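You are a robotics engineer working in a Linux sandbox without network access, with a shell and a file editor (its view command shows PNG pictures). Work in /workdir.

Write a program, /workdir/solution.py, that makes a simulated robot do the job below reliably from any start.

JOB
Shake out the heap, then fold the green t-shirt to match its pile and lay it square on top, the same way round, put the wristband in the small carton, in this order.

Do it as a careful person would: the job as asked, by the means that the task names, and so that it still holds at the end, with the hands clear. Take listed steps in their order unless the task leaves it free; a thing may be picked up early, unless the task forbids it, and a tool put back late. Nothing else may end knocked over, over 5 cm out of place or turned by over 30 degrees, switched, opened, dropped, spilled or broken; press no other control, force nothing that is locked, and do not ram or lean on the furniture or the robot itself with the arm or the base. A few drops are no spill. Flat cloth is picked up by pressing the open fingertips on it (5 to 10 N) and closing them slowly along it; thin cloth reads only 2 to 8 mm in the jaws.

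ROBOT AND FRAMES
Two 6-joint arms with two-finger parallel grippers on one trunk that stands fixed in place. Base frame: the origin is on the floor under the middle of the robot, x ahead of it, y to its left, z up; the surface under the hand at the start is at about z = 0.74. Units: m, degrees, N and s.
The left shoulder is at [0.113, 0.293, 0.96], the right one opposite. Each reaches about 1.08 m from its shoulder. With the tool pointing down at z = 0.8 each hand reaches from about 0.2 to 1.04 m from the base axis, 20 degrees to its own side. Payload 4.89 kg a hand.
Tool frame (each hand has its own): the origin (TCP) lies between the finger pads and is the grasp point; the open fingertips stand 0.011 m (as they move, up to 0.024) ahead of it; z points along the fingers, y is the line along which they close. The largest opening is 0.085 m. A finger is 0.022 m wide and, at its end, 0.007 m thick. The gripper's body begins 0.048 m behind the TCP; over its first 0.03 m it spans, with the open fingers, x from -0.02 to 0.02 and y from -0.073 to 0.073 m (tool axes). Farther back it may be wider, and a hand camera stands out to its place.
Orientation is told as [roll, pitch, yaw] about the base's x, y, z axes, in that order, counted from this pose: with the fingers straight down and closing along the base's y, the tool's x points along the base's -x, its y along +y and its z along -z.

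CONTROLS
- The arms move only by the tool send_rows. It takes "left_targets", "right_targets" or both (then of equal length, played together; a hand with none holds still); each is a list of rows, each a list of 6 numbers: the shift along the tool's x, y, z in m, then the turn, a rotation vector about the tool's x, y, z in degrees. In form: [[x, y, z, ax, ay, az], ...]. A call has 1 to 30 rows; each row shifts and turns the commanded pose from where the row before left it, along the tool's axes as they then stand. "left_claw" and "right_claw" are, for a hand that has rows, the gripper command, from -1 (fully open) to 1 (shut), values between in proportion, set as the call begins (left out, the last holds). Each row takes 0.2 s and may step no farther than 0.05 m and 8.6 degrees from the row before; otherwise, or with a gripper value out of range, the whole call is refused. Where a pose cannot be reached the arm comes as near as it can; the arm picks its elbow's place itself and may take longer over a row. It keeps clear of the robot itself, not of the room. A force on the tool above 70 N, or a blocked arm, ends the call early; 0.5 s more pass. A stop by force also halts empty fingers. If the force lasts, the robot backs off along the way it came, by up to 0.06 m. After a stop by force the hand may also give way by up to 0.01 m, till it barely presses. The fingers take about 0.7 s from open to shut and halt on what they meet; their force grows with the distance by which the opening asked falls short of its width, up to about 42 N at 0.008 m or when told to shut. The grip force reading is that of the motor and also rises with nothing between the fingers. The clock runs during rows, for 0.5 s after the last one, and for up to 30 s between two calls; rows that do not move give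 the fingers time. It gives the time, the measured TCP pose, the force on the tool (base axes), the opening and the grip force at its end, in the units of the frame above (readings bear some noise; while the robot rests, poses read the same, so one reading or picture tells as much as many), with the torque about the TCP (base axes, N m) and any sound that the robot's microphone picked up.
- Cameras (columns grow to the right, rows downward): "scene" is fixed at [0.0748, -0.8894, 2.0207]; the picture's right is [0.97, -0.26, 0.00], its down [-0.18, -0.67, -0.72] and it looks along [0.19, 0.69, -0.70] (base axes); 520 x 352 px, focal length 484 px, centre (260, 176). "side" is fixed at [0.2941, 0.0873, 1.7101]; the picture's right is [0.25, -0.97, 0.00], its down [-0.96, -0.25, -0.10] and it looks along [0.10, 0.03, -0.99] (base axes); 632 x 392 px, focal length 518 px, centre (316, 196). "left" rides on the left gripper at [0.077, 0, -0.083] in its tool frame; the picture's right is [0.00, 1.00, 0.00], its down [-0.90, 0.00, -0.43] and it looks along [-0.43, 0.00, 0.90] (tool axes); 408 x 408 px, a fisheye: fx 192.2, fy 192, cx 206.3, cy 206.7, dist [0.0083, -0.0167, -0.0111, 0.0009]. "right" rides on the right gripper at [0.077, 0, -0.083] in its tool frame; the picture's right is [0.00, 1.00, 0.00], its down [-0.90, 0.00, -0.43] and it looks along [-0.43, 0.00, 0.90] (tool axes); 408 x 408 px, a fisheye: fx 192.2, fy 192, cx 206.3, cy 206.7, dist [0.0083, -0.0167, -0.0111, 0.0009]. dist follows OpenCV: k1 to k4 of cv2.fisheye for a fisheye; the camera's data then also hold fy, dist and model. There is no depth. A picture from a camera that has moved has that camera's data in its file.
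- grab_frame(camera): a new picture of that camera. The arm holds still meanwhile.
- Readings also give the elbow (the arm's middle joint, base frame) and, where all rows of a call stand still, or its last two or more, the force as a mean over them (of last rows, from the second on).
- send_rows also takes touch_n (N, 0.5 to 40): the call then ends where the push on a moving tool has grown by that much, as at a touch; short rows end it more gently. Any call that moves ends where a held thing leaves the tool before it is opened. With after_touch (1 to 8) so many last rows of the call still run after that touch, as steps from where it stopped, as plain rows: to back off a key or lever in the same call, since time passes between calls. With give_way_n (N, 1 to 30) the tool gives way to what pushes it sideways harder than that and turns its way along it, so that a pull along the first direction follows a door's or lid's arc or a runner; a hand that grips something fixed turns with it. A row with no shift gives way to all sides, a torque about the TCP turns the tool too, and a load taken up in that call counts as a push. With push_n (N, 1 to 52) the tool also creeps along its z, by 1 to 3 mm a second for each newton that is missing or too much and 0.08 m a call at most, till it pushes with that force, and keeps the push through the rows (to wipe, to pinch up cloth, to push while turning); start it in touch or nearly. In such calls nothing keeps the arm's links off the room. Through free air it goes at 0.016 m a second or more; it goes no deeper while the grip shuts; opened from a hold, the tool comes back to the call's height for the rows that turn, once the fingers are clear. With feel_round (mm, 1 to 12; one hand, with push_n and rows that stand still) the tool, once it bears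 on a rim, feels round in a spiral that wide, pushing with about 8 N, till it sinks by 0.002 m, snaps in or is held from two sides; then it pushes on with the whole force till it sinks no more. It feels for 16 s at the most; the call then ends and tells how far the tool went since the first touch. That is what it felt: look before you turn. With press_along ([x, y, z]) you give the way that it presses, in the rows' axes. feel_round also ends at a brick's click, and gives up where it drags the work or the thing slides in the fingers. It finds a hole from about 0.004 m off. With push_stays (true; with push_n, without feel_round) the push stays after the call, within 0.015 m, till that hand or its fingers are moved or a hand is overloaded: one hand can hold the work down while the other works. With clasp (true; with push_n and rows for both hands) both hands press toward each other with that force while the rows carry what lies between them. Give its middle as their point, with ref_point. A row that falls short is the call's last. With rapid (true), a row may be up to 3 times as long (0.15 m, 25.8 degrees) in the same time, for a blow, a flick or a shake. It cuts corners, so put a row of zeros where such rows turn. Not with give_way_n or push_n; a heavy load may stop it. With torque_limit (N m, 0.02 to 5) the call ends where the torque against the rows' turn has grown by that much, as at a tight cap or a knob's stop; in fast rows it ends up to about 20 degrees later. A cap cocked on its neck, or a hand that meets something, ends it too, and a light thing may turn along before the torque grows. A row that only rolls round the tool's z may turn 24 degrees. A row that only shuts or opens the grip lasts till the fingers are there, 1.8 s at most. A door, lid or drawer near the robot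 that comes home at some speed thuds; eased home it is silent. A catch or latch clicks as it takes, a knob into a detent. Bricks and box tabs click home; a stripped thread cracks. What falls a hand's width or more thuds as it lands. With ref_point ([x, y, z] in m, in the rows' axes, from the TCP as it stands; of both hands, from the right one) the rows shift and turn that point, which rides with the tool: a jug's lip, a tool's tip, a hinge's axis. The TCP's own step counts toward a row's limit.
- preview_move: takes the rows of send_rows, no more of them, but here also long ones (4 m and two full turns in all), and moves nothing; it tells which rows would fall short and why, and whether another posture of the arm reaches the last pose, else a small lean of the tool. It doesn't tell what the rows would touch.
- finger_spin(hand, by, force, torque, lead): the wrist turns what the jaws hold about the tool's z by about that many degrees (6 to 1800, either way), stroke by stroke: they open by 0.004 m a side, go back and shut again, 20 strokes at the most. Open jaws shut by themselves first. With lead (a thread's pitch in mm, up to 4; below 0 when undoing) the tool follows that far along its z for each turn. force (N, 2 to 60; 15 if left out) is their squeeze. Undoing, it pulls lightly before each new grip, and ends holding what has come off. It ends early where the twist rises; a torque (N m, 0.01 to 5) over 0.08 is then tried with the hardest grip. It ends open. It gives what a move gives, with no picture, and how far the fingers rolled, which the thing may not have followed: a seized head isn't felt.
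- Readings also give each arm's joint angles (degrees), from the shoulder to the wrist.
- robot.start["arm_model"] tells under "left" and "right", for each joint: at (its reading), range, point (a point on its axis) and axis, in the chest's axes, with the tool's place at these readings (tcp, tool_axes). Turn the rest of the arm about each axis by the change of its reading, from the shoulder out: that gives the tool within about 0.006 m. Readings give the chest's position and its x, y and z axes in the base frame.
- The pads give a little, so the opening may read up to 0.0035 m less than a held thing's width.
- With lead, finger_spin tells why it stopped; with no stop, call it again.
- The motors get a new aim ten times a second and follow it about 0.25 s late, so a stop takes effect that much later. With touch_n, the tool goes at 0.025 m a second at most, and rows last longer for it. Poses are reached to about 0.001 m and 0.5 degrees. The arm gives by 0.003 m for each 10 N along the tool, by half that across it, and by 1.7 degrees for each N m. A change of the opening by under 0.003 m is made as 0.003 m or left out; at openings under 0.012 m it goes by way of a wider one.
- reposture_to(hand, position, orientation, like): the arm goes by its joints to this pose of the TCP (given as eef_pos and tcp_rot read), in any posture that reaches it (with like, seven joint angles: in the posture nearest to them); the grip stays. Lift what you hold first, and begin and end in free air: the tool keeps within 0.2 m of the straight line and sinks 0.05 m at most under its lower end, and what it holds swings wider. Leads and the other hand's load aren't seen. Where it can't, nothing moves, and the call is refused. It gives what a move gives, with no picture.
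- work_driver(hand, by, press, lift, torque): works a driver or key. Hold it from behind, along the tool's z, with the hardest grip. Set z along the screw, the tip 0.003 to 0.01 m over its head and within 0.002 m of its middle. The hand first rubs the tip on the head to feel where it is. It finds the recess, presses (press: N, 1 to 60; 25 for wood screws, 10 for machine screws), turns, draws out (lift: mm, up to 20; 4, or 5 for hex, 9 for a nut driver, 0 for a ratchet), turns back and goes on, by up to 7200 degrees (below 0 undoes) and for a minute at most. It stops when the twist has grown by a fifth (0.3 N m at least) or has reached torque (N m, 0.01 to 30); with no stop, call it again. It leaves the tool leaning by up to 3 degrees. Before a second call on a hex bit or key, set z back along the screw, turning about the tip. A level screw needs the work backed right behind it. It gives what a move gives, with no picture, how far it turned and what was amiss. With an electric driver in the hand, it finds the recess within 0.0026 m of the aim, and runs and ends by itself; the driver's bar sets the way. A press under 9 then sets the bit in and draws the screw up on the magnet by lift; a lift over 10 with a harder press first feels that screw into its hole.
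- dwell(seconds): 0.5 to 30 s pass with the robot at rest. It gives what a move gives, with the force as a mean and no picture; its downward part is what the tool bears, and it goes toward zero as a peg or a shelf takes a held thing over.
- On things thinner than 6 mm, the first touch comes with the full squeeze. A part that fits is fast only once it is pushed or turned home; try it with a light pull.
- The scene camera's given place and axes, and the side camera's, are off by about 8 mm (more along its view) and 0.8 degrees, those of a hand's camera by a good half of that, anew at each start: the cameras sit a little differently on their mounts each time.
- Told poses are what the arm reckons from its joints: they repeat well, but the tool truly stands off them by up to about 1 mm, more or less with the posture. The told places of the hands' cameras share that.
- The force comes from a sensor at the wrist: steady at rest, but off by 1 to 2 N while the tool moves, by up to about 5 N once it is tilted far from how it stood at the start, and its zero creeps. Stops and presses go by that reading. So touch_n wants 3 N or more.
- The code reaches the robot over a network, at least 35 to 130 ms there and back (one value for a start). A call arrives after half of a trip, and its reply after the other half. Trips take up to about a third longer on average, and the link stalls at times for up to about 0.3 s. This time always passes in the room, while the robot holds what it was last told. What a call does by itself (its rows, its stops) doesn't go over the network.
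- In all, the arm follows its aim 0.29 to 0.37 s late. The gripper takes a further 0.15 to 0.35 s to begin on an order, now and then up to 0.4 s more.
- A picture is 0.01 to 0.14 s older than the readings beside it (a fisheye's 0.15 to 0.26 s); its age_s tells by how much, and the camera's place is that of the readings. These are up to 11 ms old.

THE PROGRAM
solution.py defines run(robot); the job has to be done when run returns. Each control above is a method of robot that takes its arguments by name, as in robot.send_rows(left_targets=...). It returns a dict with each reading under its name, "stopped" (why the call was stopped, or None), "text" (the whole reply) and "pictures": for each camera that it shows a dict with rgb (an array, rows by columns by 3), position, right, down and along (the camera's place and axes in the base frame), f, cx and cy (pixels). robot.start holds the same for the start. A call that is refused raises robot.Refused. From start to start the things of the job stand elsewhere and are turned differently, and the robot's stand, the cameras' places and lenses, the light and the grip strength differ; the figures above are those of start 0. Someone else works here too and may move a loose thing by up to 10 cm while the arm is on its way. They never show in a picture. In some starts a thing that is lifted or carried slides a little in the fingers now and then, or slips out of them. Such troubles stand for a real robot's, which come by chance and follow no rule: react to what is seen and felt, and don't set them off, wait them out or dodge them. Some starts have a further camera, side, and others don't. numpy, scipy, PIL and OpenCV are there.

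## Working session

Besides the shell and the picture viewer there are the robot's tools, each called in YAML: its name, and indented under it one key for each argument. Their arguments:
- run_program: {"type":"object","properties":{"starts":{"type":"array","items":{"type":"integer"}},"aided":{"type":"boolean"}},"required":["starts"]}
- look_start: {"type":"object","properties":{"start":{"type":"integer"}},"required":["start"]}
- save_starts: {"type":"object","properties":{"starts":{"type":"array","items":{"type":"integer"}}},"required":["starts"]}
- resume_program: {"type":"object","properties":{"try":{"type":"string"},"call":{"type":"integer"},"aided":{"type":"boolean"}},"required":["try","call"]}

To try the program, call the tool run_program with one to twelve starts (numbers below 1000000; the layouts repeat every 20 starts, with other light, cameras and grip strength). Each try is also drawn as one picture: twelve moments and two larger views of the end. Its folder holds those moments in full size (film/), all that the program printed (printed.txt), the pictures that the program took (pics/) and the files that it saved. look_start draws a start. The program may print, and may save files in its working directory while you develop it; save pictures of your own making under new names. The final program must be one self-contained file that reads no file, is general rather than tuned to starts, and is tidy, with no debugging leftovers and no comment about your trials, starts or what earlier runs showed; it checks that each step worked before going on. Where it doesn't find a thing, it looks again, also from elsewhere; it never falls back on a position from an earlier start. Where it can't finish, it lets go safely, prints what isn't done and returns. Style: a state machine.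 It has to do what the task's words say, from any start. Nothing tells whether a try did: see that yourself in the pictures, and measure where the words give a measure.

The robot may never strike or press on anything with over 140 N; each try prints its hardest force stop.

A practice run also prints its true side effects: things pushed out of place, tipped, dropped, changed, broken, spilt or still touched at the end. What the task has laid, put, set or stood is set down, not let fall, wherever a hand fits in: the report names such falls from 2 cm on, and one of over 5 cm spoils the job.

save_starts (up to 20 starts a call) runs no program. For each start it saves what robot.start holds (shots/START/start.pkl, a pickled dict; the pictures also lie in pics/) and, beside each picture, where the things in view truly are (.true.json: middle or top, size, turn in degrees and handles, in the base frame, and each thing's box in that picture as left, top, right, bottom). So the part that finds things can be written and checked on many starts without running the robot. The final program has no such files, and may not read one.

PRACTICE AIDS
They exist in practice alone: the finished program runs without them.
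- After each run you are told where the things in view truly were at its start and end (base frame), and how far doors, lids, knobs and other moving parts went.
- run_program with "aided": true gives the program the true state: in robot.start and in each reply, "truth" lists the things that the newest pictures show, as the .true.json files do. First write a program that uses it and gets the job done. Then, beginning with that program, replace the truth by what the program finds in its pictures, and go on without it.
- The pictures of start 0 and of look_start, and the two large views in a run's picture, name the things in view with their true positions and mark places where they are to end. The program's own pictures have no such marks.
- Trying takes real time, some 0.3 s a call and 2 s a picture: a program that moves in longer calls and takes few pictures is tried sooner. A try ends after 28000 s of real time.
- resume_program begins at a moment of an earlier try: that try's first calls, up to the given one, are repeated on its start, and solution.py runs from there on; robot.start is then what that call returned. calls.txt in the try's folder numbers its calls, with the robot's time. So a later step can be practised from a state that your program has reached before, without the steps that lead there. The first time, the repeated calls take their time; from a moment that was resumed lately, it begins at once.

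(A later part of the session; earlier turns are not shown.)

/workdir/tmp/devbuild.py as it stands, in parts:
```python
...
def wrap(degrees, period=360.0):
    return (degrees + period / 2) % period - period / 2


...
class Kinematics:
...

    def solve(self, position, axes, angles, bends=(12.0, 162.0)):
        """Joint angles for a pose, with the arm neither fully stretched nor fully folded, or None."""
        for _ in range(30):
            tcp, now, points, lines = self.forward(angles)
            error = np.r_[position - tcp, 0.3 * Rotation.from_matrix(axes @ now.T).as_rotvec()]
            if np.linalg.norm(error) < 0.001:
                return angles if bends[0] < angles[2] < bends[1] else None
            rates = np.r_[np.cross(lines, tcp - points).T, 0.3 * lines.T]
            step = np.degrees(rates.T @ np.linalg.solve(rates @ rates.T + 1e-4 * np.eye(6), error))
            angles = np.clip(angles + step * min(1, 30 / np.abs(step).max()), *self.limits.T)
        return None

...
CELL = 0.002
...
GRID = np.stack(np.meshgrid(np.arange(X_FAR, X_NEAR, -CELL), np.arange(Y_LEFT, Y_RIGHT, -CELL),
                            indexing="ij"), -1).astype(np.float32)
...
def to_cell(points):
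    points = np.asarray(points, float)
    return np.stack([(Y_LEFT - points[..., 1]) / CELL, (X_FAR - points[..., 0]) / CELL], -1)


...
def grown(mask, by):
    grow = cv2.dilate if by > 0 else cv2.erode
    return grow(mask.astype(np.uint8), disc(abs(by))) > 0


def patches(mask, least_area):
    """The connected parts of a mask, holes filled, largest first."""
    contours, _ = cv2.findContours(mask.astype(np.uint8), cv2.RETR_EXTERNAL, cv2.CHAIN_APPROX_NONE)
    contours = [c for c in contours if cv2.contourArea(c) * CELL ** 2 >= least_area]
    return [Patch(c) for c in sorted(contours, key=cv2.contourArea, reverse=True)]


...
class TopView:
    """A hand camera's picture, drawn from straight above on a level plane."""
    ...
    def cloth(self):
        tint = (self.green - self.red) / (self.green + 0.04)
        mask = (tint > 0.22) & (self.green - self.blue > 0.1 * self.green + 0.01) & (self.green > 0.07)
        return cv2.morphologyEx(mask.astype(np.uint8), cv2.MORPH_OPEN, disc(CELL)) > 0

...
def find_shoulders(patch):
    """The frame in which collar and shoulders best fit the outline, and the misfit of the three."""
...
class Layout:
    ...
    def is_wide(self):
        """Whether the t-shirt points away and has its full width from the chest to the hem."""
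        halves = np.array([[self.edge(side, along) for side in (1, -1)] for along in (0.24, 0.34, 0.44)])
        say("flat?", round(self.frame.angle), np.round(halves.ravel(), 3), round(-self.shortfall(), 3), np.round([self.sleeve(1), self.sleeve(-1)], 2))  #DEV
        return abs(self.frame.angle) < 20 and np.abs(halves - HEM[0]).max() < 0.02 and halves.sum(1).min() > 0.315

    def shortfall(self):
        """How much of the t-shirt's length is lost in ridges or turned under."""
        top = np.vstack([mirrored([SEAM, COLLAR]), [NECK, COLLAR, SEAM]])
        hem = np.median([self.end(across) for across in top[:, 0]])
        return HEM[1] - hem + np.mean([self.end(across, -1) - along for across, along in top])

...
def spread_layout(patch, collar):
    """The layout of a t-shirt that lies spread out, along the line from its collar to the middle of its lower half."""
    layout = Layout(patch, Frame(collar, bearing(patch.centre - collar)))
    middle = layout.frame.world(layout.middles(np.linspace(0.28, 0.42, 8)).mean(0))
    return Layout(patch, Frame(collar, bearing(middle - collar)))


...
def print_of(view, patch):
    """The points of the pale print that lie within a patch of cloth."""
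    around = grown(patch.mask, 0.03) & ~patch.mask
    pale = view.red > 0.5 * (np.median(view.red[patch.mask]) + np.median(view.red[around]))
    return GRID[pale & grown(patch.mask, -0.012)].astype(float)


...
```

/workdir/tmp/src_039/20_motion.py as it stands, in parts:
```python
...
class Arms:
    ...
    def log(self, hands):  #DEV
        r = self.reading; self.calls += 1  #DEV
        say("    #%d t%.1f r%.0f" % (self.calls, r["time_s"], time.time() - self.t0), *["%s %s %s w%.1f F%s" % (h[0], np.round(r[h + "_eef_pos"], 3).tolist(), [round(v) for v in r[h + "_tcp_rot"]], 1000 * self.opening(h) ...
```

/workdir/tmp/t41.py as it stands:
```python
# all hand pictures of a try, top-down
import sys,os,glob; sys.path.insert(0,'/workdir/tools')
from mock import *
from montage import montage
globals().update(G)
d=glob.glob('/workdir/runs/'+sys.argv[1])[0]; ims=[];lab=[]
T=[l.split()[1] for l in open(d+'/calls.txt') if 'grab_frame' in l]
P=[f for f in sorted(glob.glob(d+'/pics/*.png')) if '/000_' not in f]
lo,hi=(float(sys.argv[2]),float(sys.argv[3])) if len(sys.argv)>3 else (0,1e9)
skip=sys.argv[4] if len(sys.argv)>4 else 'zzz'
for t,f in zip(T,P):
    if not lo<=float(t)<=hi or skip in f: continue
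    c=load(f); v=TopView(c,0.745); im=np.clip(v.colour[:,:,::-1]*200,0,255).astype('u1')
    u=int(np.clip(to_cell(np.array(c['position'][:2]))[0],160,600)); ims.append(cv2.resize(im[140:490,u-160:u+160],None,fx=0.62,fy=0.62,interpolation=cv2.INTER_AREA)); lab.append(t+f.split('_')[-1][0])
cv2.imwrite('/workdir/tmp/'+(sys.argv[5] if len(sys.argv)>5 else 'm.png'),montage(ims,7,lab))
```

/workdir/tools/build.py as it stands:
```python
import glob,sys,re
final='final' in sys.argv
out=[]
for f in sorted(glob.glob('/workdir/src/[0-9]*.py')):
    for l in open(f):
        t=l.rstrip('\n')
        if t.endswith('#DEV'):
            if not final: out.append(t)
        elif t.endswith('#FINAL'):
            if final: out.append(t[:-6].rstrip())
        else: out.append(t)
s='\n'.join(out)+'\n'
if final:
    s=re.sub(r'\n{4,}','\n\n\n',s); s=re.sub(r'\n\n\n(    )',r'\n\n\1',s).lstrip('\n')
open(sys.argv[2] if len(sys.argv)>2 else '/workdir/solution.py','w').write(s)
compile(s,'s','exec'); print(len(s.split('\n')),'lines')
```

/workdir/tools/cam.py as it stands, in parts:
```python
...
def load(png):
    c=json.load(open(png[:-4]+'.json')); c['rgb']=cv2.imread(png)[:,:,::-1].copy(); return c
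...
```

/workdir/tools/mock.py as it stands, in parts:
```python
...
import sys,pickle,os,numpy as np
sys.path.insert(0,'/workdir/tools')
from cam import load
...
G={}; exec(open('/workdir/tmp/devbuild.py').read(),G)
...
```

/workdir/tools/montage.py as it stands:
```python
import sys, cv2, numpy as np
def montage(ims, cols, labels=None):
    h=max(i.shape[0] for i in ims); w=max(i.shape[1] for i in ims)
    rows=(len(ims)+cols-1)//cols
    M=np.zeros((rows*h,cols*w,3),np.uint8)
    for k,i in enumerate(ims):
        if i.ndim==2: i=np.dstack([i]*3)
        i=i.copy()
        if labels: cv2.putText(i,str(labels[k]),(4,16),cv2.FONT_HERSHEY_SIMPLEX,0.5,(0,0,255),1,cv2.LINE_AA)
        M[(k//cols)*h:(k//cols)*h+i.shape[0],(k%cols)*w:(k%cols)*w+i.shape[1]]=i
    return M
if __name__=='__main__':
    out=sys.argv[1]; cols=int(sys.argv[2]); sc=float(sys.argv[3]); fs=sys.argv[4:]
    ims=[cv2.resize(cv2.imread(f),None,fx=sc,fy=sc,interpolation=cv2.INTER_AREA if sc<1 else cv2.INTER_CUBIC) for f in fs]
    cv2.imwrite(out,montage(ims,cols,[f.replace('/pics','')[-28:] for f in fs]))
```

View /workdir/tmp/m.png

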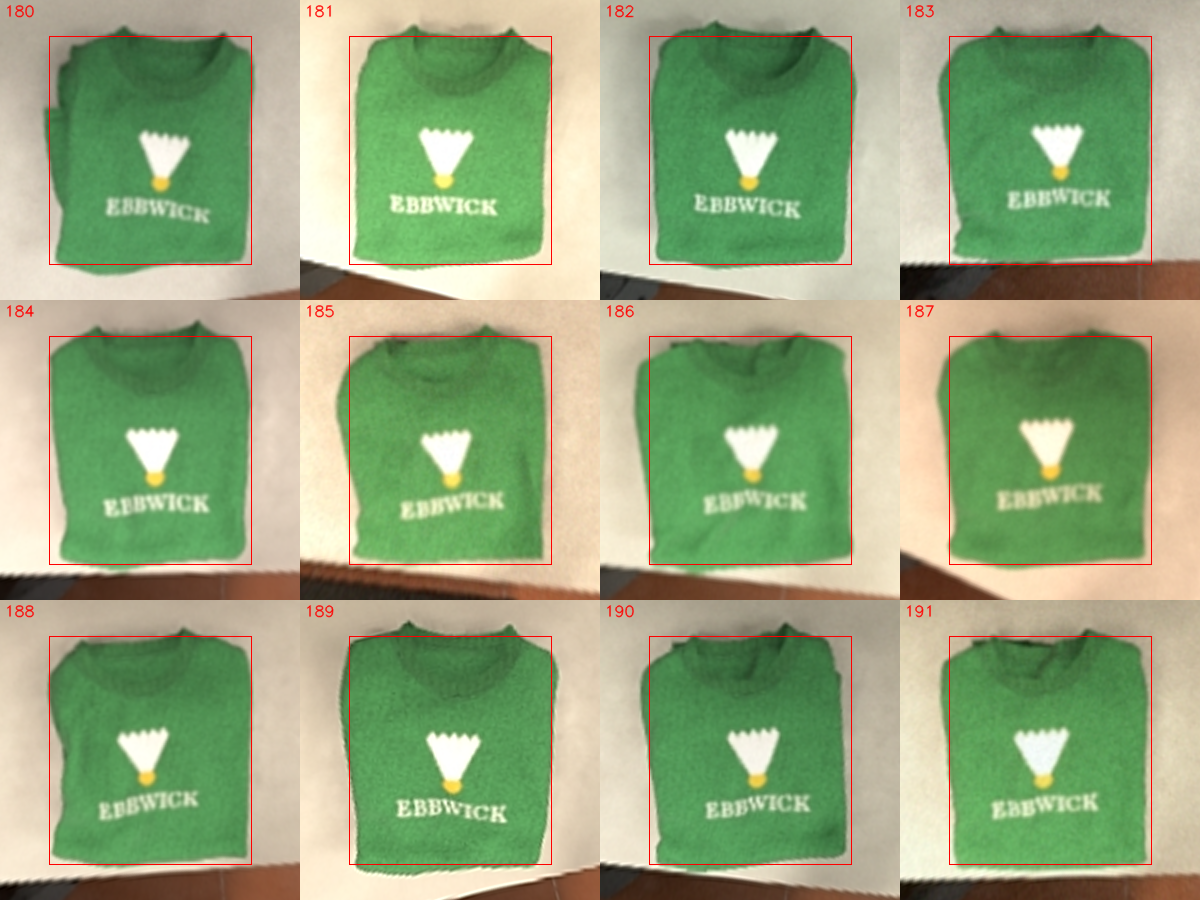

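```bash
cd /workdir; cp solution.py tmp/final_039.py; python tmp/t41.py 039_start183 0 2000 right; python -c "
import cv2; print(cv2.imread('/workdir/tmp/m.png').shape)"
```

```text
(2170, 1386, 3)
```

View /workdir/tmp/m.png

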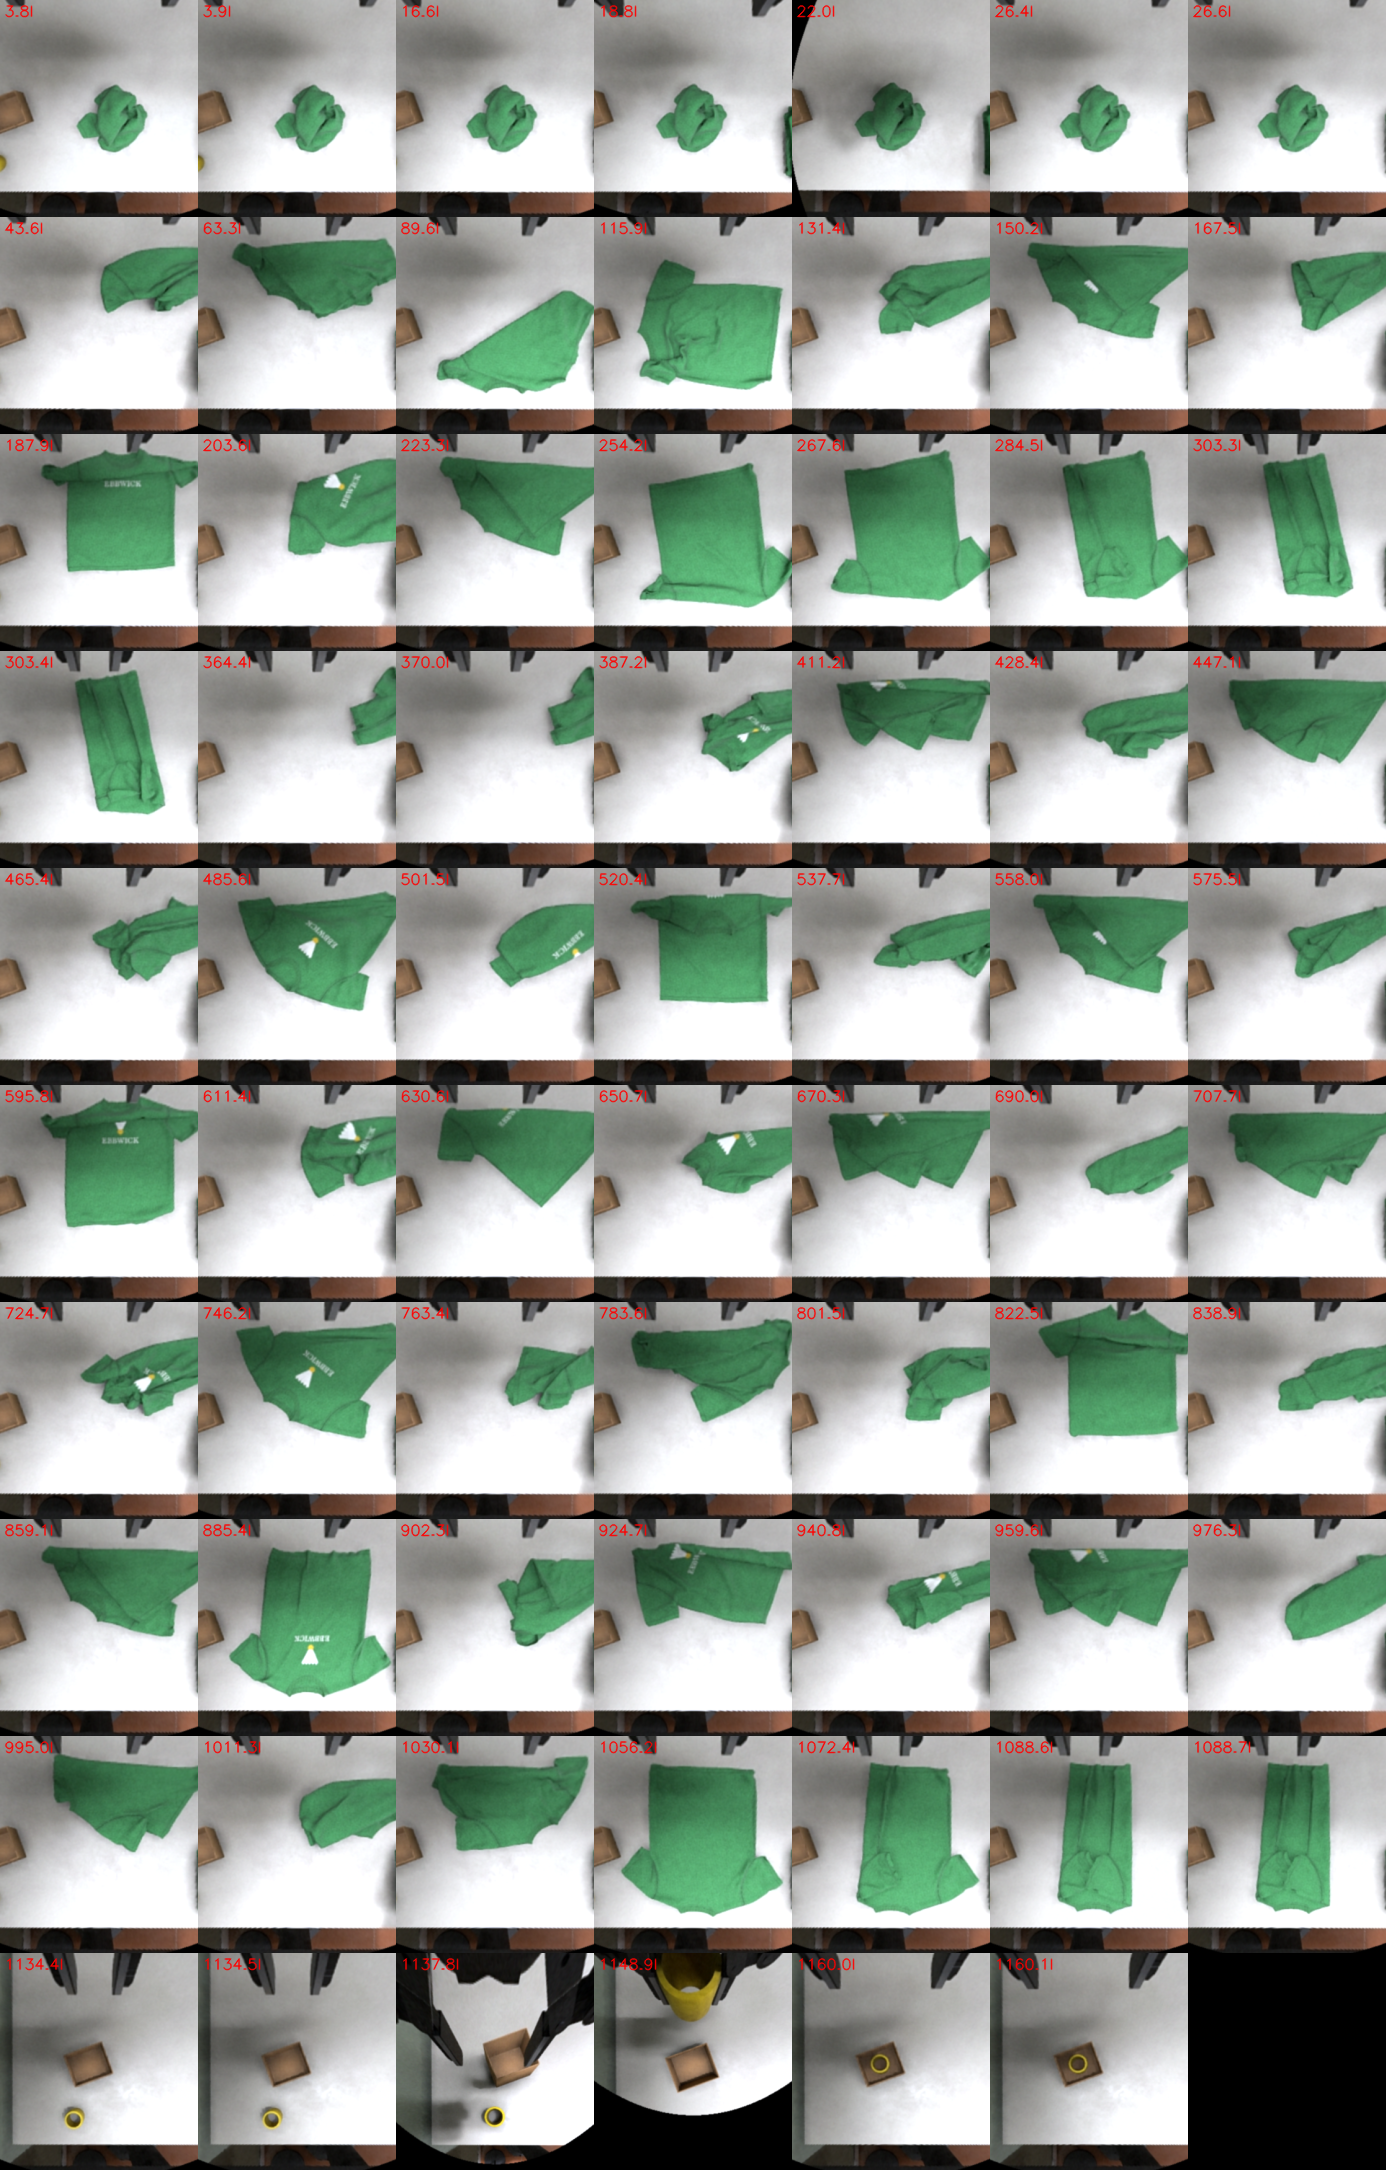

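```bash
cd /workdir; cat > tmp/t46.py <<'E'
# every left-camera picture of a wide, face-down shirt in the given runs: neckline misfit, shortfall
import sys,os,glob,pickle; sys.path.insert(0,'/workdir/tools')
from mock import *
from multiprocessing import Pool
globals().update(G); G['say']=lambda *a:None
def one(f):
    c=load(f); 
    if abs(c['position'][2]-1.233)>0.01: return
    v=TopView(c,0.743); m=v.cloth()&(GRID[...,1]>c['position'][1]-0.385)
    P=patches(grown(grown(m,-0.004),0.004),0.14)
    if not P: return
    s=P[0]; 
    if len(print_of(v,s))*CELL**2>0.00008: return
    fr,costs,_=find_shoulders(s); L=spread_layout(s,fr.origin)
    if not L.is_wide(): return
    im=np.clip(v.colour[:,:,::-1]*200,0,255).astype('u1'); u,w=to_cell(L.frame.origin).astype(int)
    return f,costs.round(2),round(L.shortfall(),3),round(L.frame.angle),round(wrap(fr.angle-L.frame.angle)),im[max(w-90,0):w+25,u-130:u+130].copy()
F=[f for r in sys.argv[1:] for f in sorted(glob.glob(f'/workdir/runs/{r}_*/pics/*_left.png'))]
with Pool(8) as p: R=[r for r in p.map(one,F,4) if r]
pickle.dump(R,open('/workdir/tmp/t46.pkl','wb'))
R.sort(key=lambda r:-r[1][0])
for r in R[:25]: print(r[0][14:],*r[1:5])
print(len(R),np.percentile([r[1][0] for r in R],[10,50,90,97]))
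from montage import montage
cv2.imwrite('/workdir/tmp/m.png',montage([cv2.resize(r[5],(260,115)) for r in R[:30]],5,['%s %.2f %d'%(r[0][14:26].replace('_start',' '),r[1][0],1000*r[2]) for r in R[:30]]))
E
nproc; python tools/build.py dev tmp/devbuild.py; time timeout 570 python tmp/t46.py 039 038 037 035
```

```text
2
1423 lines
039_start183/pics/178_left.png [0.6  0.65 0.52] 0.029 12 -13
037_start170/pics/107_left.png [0.58 0.67 0.3 ] 0.005 -1 -3
035_start163/pics/290_left.png [0.58 0.44 0.37] 0.004 1 -7
039_start183/pics/187_left.png [0.57 0.69 0.2 ] 0.01 12 -6
035_start170/pics/177_left.png [0.57 0.5  0.31] 0.018 -4 -3
035_start170/pics/109_left.png [0.56 0.4  0.35] 0.02 -2 0
037_start170/pics/098_left.png [0.55 0.68 0.36] 0.008 -1 -3
035_start163/pics/099_left.png [0.55 0.71 0.24] 0.015 1 -5
038_start163/pics/285_left.png [0.52 0.55 0.51] -0.001 1 3
038_start165/pics/275_left.png [0.52 0.23 0.32] 0.002 -2 -2
037_start161/pics/096_left.png [0.52 0.8  0.26] 0.018 -3 -5
037_start166/pics/262_left.png [0.52 0.44 0.51] 0.002 1 0
037_start170/pics/148_left.png [0.52 0.58 0.4 ] 0.008 5 -5
037_start177/pics/235_left.png [0.52 0.45 0.35] -0.004 2 -5
035_start170/pics/163_left.png [0.52 0.53 0.19] 0.017 -7 -2
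037_start237/pics/127_left.png [0.51 0.36 0.45] -0.01 -4 2
035_start170/pics/125_left.png [0.51 0.6  0.35] 0.021 -6 -3
037_start161/pics/191_left.png [0.5  0.52 0.4 ] -0.001 2 1
037_start170/pics/195_left.png [0.48 0.42 0.37] 0.009 0 -4
035_start170/pics/228_left.png [0.48 0.48 0.42] 0.013 -4 5
037_start170/pics/123_left.png [0.47 0.51 0.33] 0.014 2 -1
037_start170/pics/264_left.png [0.47 0.42 0.46] 0.004 3 -3
037_start177/pics/164_left.png [0.47 0.46 0.39] -0.01 4 1
037_start165/pics/096_left.png [0.46 0.48 0.36] 0.005 -2 0
037_start166/pics/216_left.png [0.46 0.7  0.4 ] 0.003 -4 1
223 [0.23999999 0.34       0.468      0.55000001]
real	0m31.120s
user	0m54.622s
sys	0m5.129s
```

View /workdir/tmp/m.png

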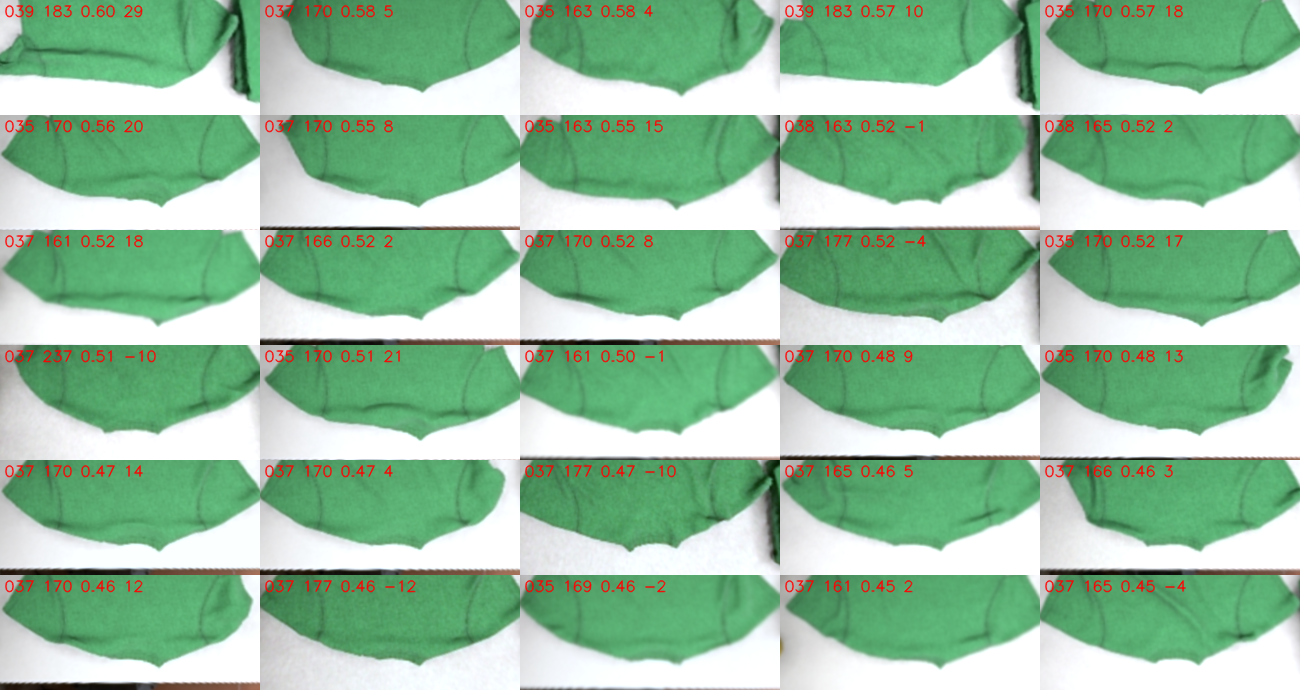

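```bash
cd /workdir; cat > tmp/t47.py <<'E'
import sys,os,glob,pickle,re,ast; sys.path.insert(0,'/workdir/tools')
from mock import *
import collections
globals().update(G); G['say']=lambda *a:None
from montage import montage
rows=collections.defaultdict(list)
for d in sorted(glob.glob('/workdir/runs/037_*')):
    L=open(d+'/log.txt').read().split('\n'); V=None; out=[]
    for i,l in enumerate(L):
        if l.startswith('V '): V=l[2:]
        if l.startswith('== tug') or (l.startswith('== spread') and V):
            n=int(l.split()[-1]); f=d+'/v%03da.png'%n
            if not os.path.exists(f): continue
            tr=[x for x in L[max(0,i-6):i] if x.strip().startswith('truth')]
            t=ast.literal_eval(tr[-1].strip()[6:]); u,w=(to_cell(np.array(t['neck'][:2]))-[140,70]).astype(int)
            rows[V,l.split()[1]].append((d[-3:],cv2.resize(cv2.imread(f)[w-22:w+18,u-45:u+45],None,fx=1.5,fy=1.5)))
ims=[];lab=[]
for k,v in rows.items():
    if k[1]!='tug': continue
    print(k,len(v)); v=(v+[('',np.zeros_like(v[0][1]))]*22)[:22]
    ims+=[x[1] for x in v]; lab+=[x[0] for x in v]
cv2.imwrite('/workdir/tmp/m.png',montage(ims,11,lab))
E
python tmp/t47.py
```

```text
("{'end': [(0.115, 0.075, 0), (0.1, 0.033, 0)]}", 'tug') 20
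("{'end': [(0.16, 0.07, -10), (0.1, 0.035, -25)]}", 'tug') 20
('{}', 'tug') 17
("{'inset': -0.002}", 'tug') 19
("{'inset': 0.013}", 'tug') 18
```

View /workdir/tmp/m.png

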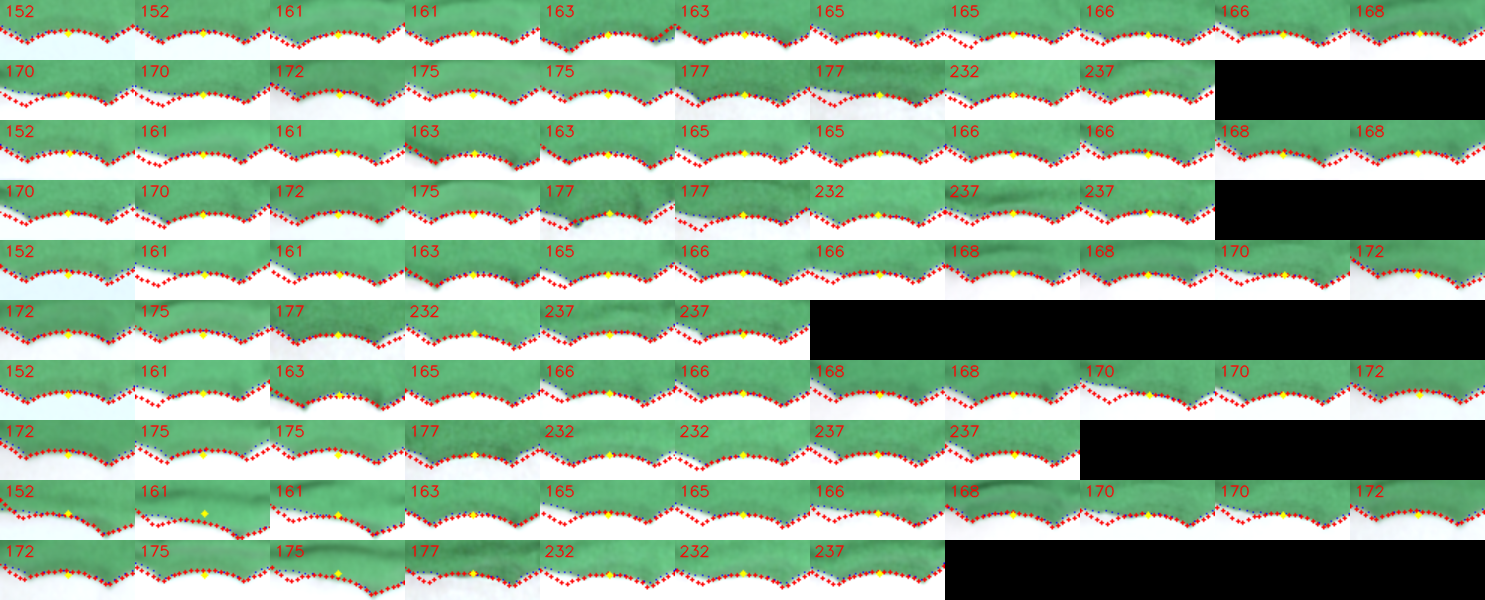

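```bash
cd /workdir; for s in 175 177 179 173; do grep -E "^flat" runs/038_start$s/log.txt; echo; done; grep -E "^(moved|strip|package|sticks)" runs/038*/log.txt | cut -c15- | sed 's/log.txt://'; python - <<'E'
import cv2,glob,numpy as np,sys
sys.path.insert(0,'tools'); from montage import montage
ims=[];lab=[]
for d in sorted(glob.glob('runs/038_*')):
    f=sorted(glob.glob(d+'/v*p.png'))[-1]; im=cv2.imread(f); g=(im[...,1].astype(int)-im[...,2]>40); g[:,330:]=0
    y,x=np.argwhere(g).mean(0).astype(int); ims.append(cv2.resize(im[y-80:y+80,x-80:x+80],None,fx=1.6,fy=1.6,interpolation=cv2.INTER_CUBIC)); lab.append(d[-3:])
cv2.imwrite('tmp/m.png',montage(ims,6,lab))
E
```

```text
flat? -5 [0.168 0.172 0.169 0.17  0.172 0.171] 0.0 [0.53 1.44]
flat? -5 [0.168 0.171 0.17  0.171 0.173 0.17 ] 0.003 [0.52 1.39]
flat? -3 [0.171 0.172 0.172 0.172 0.172 0.173] 0.001 [0.89 1.41]

flat? -3 [0.153 0.176 0.168 0.17  0.177 0.165] 0.005 [0.13 1.25]
flat? -3 [0.153 0.17  0.166 0.167 0.172 0.166] 0.007 [0.15 1.16]
flat? 2 [0.176 0.167 0.172 0.169 0.166 0.177] 0.012 [1.14 0.84]

flat? -2 [0.165 0.176 0.17  0.172 0.172 0.164] 0.005 [0.49 1.15]
flat? -2 [0.162 0.174 0.167 0.169 0.172 0.164] 0.006 [0.53 1.14]
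flat? 2 [0.167 0.175 0.171 0.171 0.172 0.168] 0.009 [0.75 1.09]

flat? 1 [0.169 0.165 0.166 0.162 0.156 0.172] -0.002 [1.31 0.96]
flat? -1 [0.167 0.163 0.165 0.163 0.161 0.169] 0.002 [1.3  1.15]

160/moved [0.004 0.004] 0.3 crease 0.118 [-2, 0, -1, -3, -5, -7, -8, -8, -8, -8, -7, -5, -4, -4, -4, -3, -3, -1, 0, 0]
160/moved [ 0.007 -0.008] 0.1 crease 0.118 [-5, -8, -8, -8, -8, -9, -7, -6, -5, -4, -2, -2, -1, -1, -1, 1, 1, 0, 1, 2]
160/strip [ 0.539 -0.049] -3.4 [0.23  0.478] 0.903
160/package [ 0.432 -0.04 ] -3.7 [0.223 0.238] 0.906
160/sticks [0.004 0.003 0.006 0.005]
161/moved [ 0.002 -0.002] 1.0 crease 0.117 [5, 6, 3, 1, 0, -1, -2, -1, -1, 0, 0, 0, 0, 0, 1, 1, 3, 4, 4, 5]
161/moved [ 0.006 -0.011] 0.6 crease 0.117 [-2, -3, -4, -4, -3, -4, -3, -1, 0, -1, -1, 0, -1, -1, -2, -3, -4, -4, -5, -5]
161/strip [ 0.54  -0.039] -3.8 [0.236 0.487] 0.885
161/package [ 0.429 -0.031] -5.1 [0.23  0.236] 0.913
161/sticks [0.005 0.002 0.004 0.007]
162/moved [0.002 0.004] 0.5 crease 0.118 [-2, 0, 0, -1, -3, -5, -6, -8, -8, -7, -5, -6, -4, -2, -1, 1, 1, 1, 2, 2]
162/moved [ 0.002 -0.004] -0.4 crease 0.118 [-10, -9, -8, -7, -6, -6, -5, -6, -7, -6, -7, -6, -5, -4, -5, -4, -4, -5, -5, -5]
162/strip [ 0.559 -0.027] 0.6 [0.226 0.479] 0.92
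162/package [ 0.451 -0.026] -2.7 [0.221 0.241] 0.919
162/sticks [0.003 0.003 0.001 0.007]
163/moved [0.003 0.004] -0.1 crease 0.117 [-8, -8, -7, -7, -7, -7, -7, -7, -7, -5, -4, -6, -6, -4, -4, -3, -2, -3, -3, -1]
163/moved [ 0.003 -0.007] 0.3 crease 0.117 [-7, -5, -5, -7, -6, -6, -7, -7, -6, -5, -3, -4, -3, -3, -2, -1, -1, -2, -3, -2]
163/strip [ 0.577 -0.091] 1.7 [0.221 0.477] 0.905
163/package [ 0.468 -0.09 ] 4.0 [0.219 0.242] 0.911
163/sticks [0.002 0.001 0.003 0.007]
165/moved [0.002 0.009] -0.7 crease 0.118 [-6, -5, -5, -7, -7, -7, -8, -7, -7, -7, -7, -6, -4, -2, 0, 1, 2, 2, 4, 4]
165/moved [ 0.003 -0.01 ] 0.2 crease 0.118 [-12, -11, -10, -11, -11, -10, -10, -10, -9, -9, -8, -7, -7, -6, -5, -5, -4, -5, -3, -3]
165/strip [ 0.542 -0.056] -3.0 [0.22  0.485] 0.918
165/package [ 0.43  -0.048] -4.7 [0.214 0.232] 0.936
165/sticks [0.003 0.001 0.002 0.007]
165/moved [0.001 0.003] 0.2 crease 0.118 [1, 0, 0, -1, -3, -3, -4, -2, -1, -1, -1, -1, 0, 2, 2, 3, 4, 6, 7, 8]
165/moved [ 0.005 -0.005] -0.5 crease 0.118 [-4, -2, -4, -5, -5, -7, -7, -7, -5, -5, -6, -6, -4, -4, -4, -4, -2, -1, 0, 1]
165/strip [ 0.539 -0.072] -2.1 [0.235 0.477] 0.898
165/package [ 0.431 -0.064] -2.5 [0.228 0.241] 0.902
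165/sticks [0.005 0.004 0.004 0.008]
170/moved [ 0.002 -0.001] 1.0 crease 0.117 [4, 4, 3, 0, -1, 1, 0, -1, -1, -2, -3, -1, -2, -1, -1, 0, -1, -3, -5, -5]
170/moved [ 0.004 -0.009] 0.6 crease 0.117 [-9, -9, -7, -8, -8, -8, -7, -5, -5, -3, -2, 0, 0, 0, 1, 1, 1, 2, 2, 2]
170/strip [ 0.531 -0.068] 3.0 [0.228 0.478] 0.918
170/package [ 0.43  -0.073] 5.9 [0.229 0.233] 0.917
170/sticks [0.005 0.002 0.006 0.004]
173/moved [ 0.001 -0.001] 0.3 crease 0.118 [-2, -3, -2, -1, -2, -4, -4, -5, -4, -5, -6, -5, -6, -5, -4, -5, -4, -6, -8, -11]
173/moved [ 0.004 -0.006] 0.8 crease 0.118 [-3, -6, -7, -7, -8, -9, -9, -8, -8, -7, -4, -3, -2, -2, -1, 0, 0, 1, 2, 3]
173/strip [0.597 0.044] -1.3 [0.232 0.48 ] 0.874
173/package [0.493 0.049] -0.4 [0.228 0.232] 0.908
173/sticks [0.005 0.002 0.004 0.005]
174/moved [0.001 0.001] -0.2 crease 0.118 [-2, -2, -2, -2, -3, -3, -3, -3, -2, -2, -1, 0, 2, 3, 3, 3, 5, 6, 4, 4]
174/moved [ 0.002 -0.006] 0.5 crease 0.118 [1, 2, 1, -1, 0, -2, -3, -4, -4, -4, -4, -4, -3, 0, 4, 5, 6, 6, 7, 12]
174/strip [ 0.535 -0.056] 1.7 [0.236 0.482] 0.902
174/package [ 0.42 -0.06] 4.5 [0.226 0.237] 0.936
174/sticks [0.002 0.001 0.001 0.009]
175/moved [0.002 0.002] 0.7 crease 0.118 [7, 3, -1, -7, -10, -8, -9, -7, -8, -7, -6, -7, -6, -6, -6, -4, -3, -3, -3, -2]
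175/moved [ 0.005 -0.009] -0.1 crease 0.118 [-13, -11, -11, -12, -12, -14, -13, -15, -15, -13, -13, -12, -12, -10, -10, -9, -9, -7, -7, -6]
175/strip [ 0.537 -0.041] -3.3 [0.23 0.48] 0.864
175/package [ 0.426 -0.033] -3.7 [0.226 0.241] 0.889
175/sticks [0.014 0.002 0.004 0.006]
177/moved [ 0.002 -0.003] 1.7 crease 0.119 [16, 11, 5, 0, -5, -4, -3, -3, -4, -4, -5, -4, -4, -2, -3, -3, -5, -6, -6, -5]
177/moved [ 0.003 -0.004] -0.4 crease 0.119 [-8, -7, -8, -8, -7, -7, -7, -7, -7, -5, -4, -3, -2, -3, -1, 0, 0, 0, 2, 4]
177/strip [ 0.533 -0.076] 1.1 [0.246 0.483] 0.856
177/package [ 0.421 -0.078] 2.8 [0.24  0.238] 0.875
177/sticks [0.012 0.002 0.009 0.009]
179/moved [0.003 0.003] 0.3 crease 0.119 [11, 9, 7, 4, -1, -3, -5, -4, -2, -2, -2, 0, 0, -1, -1, 0, 1, 1, 1, 1]
179/moved [ 0.002 -0.009] 0.1 crease 0.119 [-4, -5, -5, -5, -4, -5, -5, -6, -6, -6, -6, -5, -5, -5, -4, -3, -3, -4, -4, -3]
179/strip [ 0.529 -0.06 ] 2.1 [0.244 0.482] 0.866
179/package [ 0.419 -0.059] 0.9 [0.238 0.238] 0.885
179/sticks [0.007 0.004 0.007 0.006]
232/moved [ 0.    -0.004] 1.9 crease 0.118 [8, 7, 4, 1, -1, -3, -4, -2, -2, -2, -2, -3, -2, -2, -2, -4, -5, -6, -8, -5]
232/moved [ 0.   -0.01] 1.2 crease 0.118 [-4, -3, -3, -4, -4, -3, -2, -1, 0, 0, 2, 3, 3, 4, 4, 5, 6, 7, 7, 8]
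232/strip [ 0.525 -0.044] -5.8 [0.238 0.489] 0.87
232/package [ 0.409 -0.029] -4.0 [0.229 0.24 ] 0.896
232/sticks [0.003 0.001 0.002 0.02 ]
```

View /workdir/tmp/m.png

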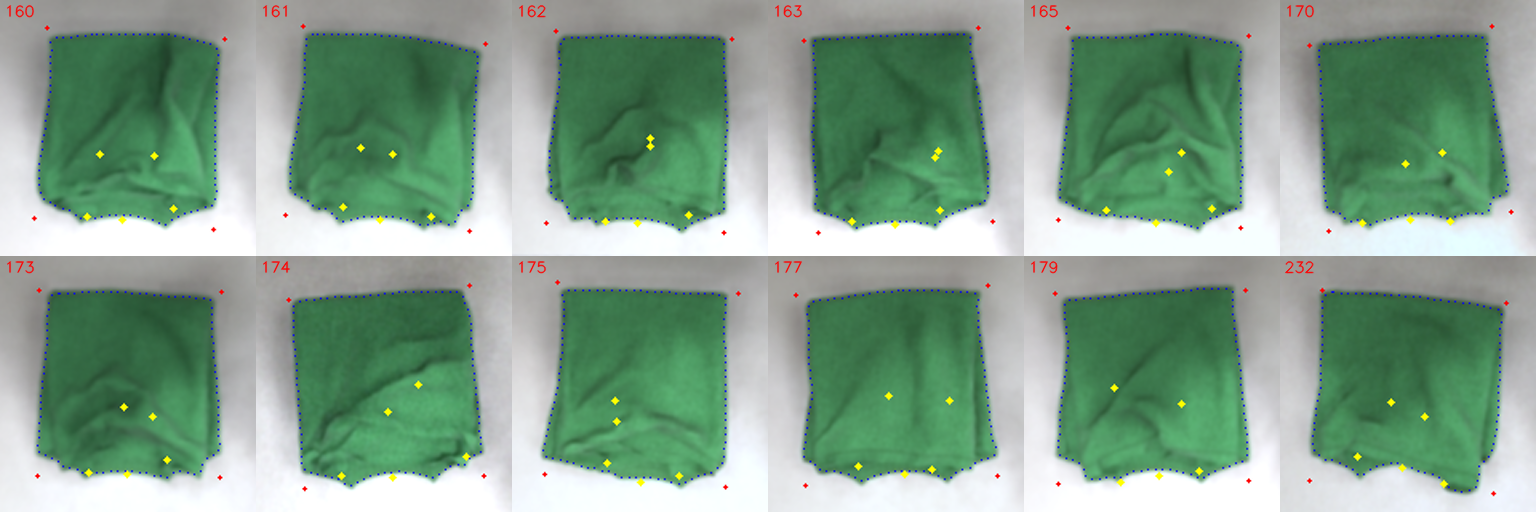

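View /workdir/runs/039_start186/film.png

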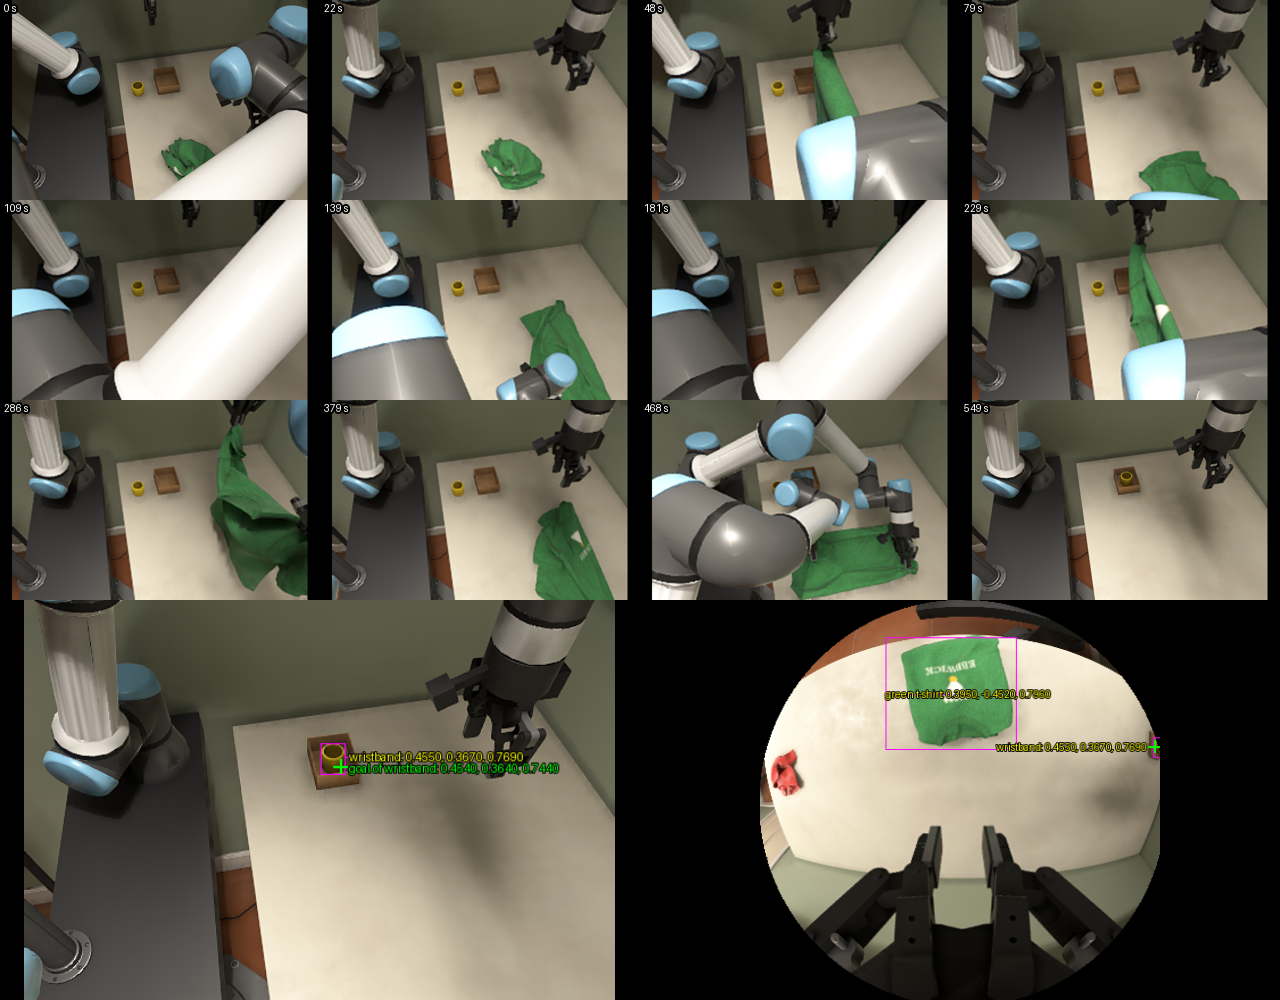

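```bash
cd /workdir; ls runs/039_start186 runs/039_start186/film; grep "truth" runs/038_start174/log.txt | tail -1; python - <<'E'
import json,glob
f=sorted(glob.glob('/workdir/shots/0/*.true.json')+glob.glob('/workdir/shots/0/pics/*.true.json'))[0]; print(f); print(json.dumps(json.load(open(f)))[:2500])
E
```

```text
runs/039_start186:
calls.txt
film
film.png
pics
printed.txt
solution.py

runs/039_start186/film:
00_0s.png
01_22s.png
02_48s.png
03_79s.png
04_109s.png
05_139s.png
06_181s.png
07_229s.png
08_286s.png
09_379s.png
10_468s.png
11_549s.png
   truth {'centre': [0.424, -0.421, 0.797], 'top_z': 0.824, 'own_corners': [[0.511, -0.37, 0.787], [0.489, -0.48, 0.803], [0.442, -0.453, 0.81], [0.467, -0.431, 0.804]], 'lies_open': 0.3, 'neck': [0.555, -0.435, 0.783]}
/workdir/shots/0/pics/000_left.true.json
{"time_s": 0.0, "things": [{"name": "green t-shirt", "centre": [0.455, -0.018, 0.777], "corners": [[0.358, -0.019, 0.806], [0.477, -0.143, 0.75], [0.562, -0.016, 0.743], [0.435, 0.081, 0.754]], "top_z": 0.859, "own_corners": [[0.443, 0.05, 0.742], [0.473, 0.005, 0.742], [0.465, -0.129, 0.741], [0.392, -0.004, 0.745]], "lies_open": 0.16, "neck": [0.448, -0.052, 0.797], "box": [26, 162, 80, 231]}, {"name": "wristband", "centre": [0.353, 0.311, 0.765], "size": [0.055, 0.052, 0.05], "yaw": -90.0, "tilt": 0, "foot_top_z": [0.74, 0.79], "box": [139, 134, 172, 165]}, {"name": "band carton", "top": [0.466, 0.366, 0.744], "size": [0.114, 0.094], "yaw": -90.0}, {"name": "small carton", "centre": [0.466, 0.366, 0.765], "size": [0.12, 0.1, 0.05], "yaw": -90.0, "tilt": 0, "foot_top_z": [0.74, 0.79], "box": [154, 175, 214, 226]}]}
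```

```bash
cd /workdir; for d in runs/038_*; do echo "${d: -3} flat $(grep -B4 '^== fold_side' $d/log.txt | grep -o "'top_z': [0-9.]*" | head -1) strip $(grep -B1 '^strip' $d/log.txt | grep -o "'top_z': [0-9.]*" | tail -1) package $(grep -B1 '^package' $d/log.txt | grep -o "'top_z': [0-9.]*" | tail -1) stack $(grep -B1 '^beyond' $d/log.txt | grep -o "'top_z': [0-9.]*" | tail -1)"; done
```

```text
160 flat 'top_z': 0.761 strip 'top_z': 0.78 package 'top_z': 0.792 stack 'top_z': 0.821
161 flat 'top_z': 0.757 strip 'top_z': 0.773 package 'top_z': 0.791 stack 'top_z': 0.819
162 flat 'top_z': 0.767 strip 'top_z': 0.775 package 'top_z': 0.786 stack 'top_z': 0.822
163 flat 'top_z': 0.763 strip 'top_z': 0.777 package 'top_z': 0.787 stack 'top_z': 0.823
165 flat 'top_z': 0.759 strip 'top_z': 0.774 package 'top_z': 0.802 stack 'top_z': 0.825
170 flat 'top_z': 0.759 strip 'top_z': 0.783 package 'top_z': 0.789 stack 'top_z': 0.822
173 flat 'top_z': 0.758 strip 'top_z': 0.774 package 'top_z': 0.788 stack 'top_z': 0.821
174 flat 'top_z': 0.766 strip 'top_z': 0.776 package 'top_z': 0.787 stack 'top_z': 0.824
175 flat 'top_z': 0.77 strip 'top_z': 0.779 package 'top_z': 0.785 stack 'top_z': 0.822
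177 flat 'top_z': 0.764 strip 'top_z': 0.772 package 'top_z': 0.779 stack 'top_z': 0.819
179 flat 'top_z': 0.765 strip 'top_z': 0.778 package 'top_z': 0.781 stack 'top_z': 0.82
232 flat 'top_z': 0.761 strip 'top_z': 0.764 package 'top_z': 0.789 stack 'top_z': 0.819
```

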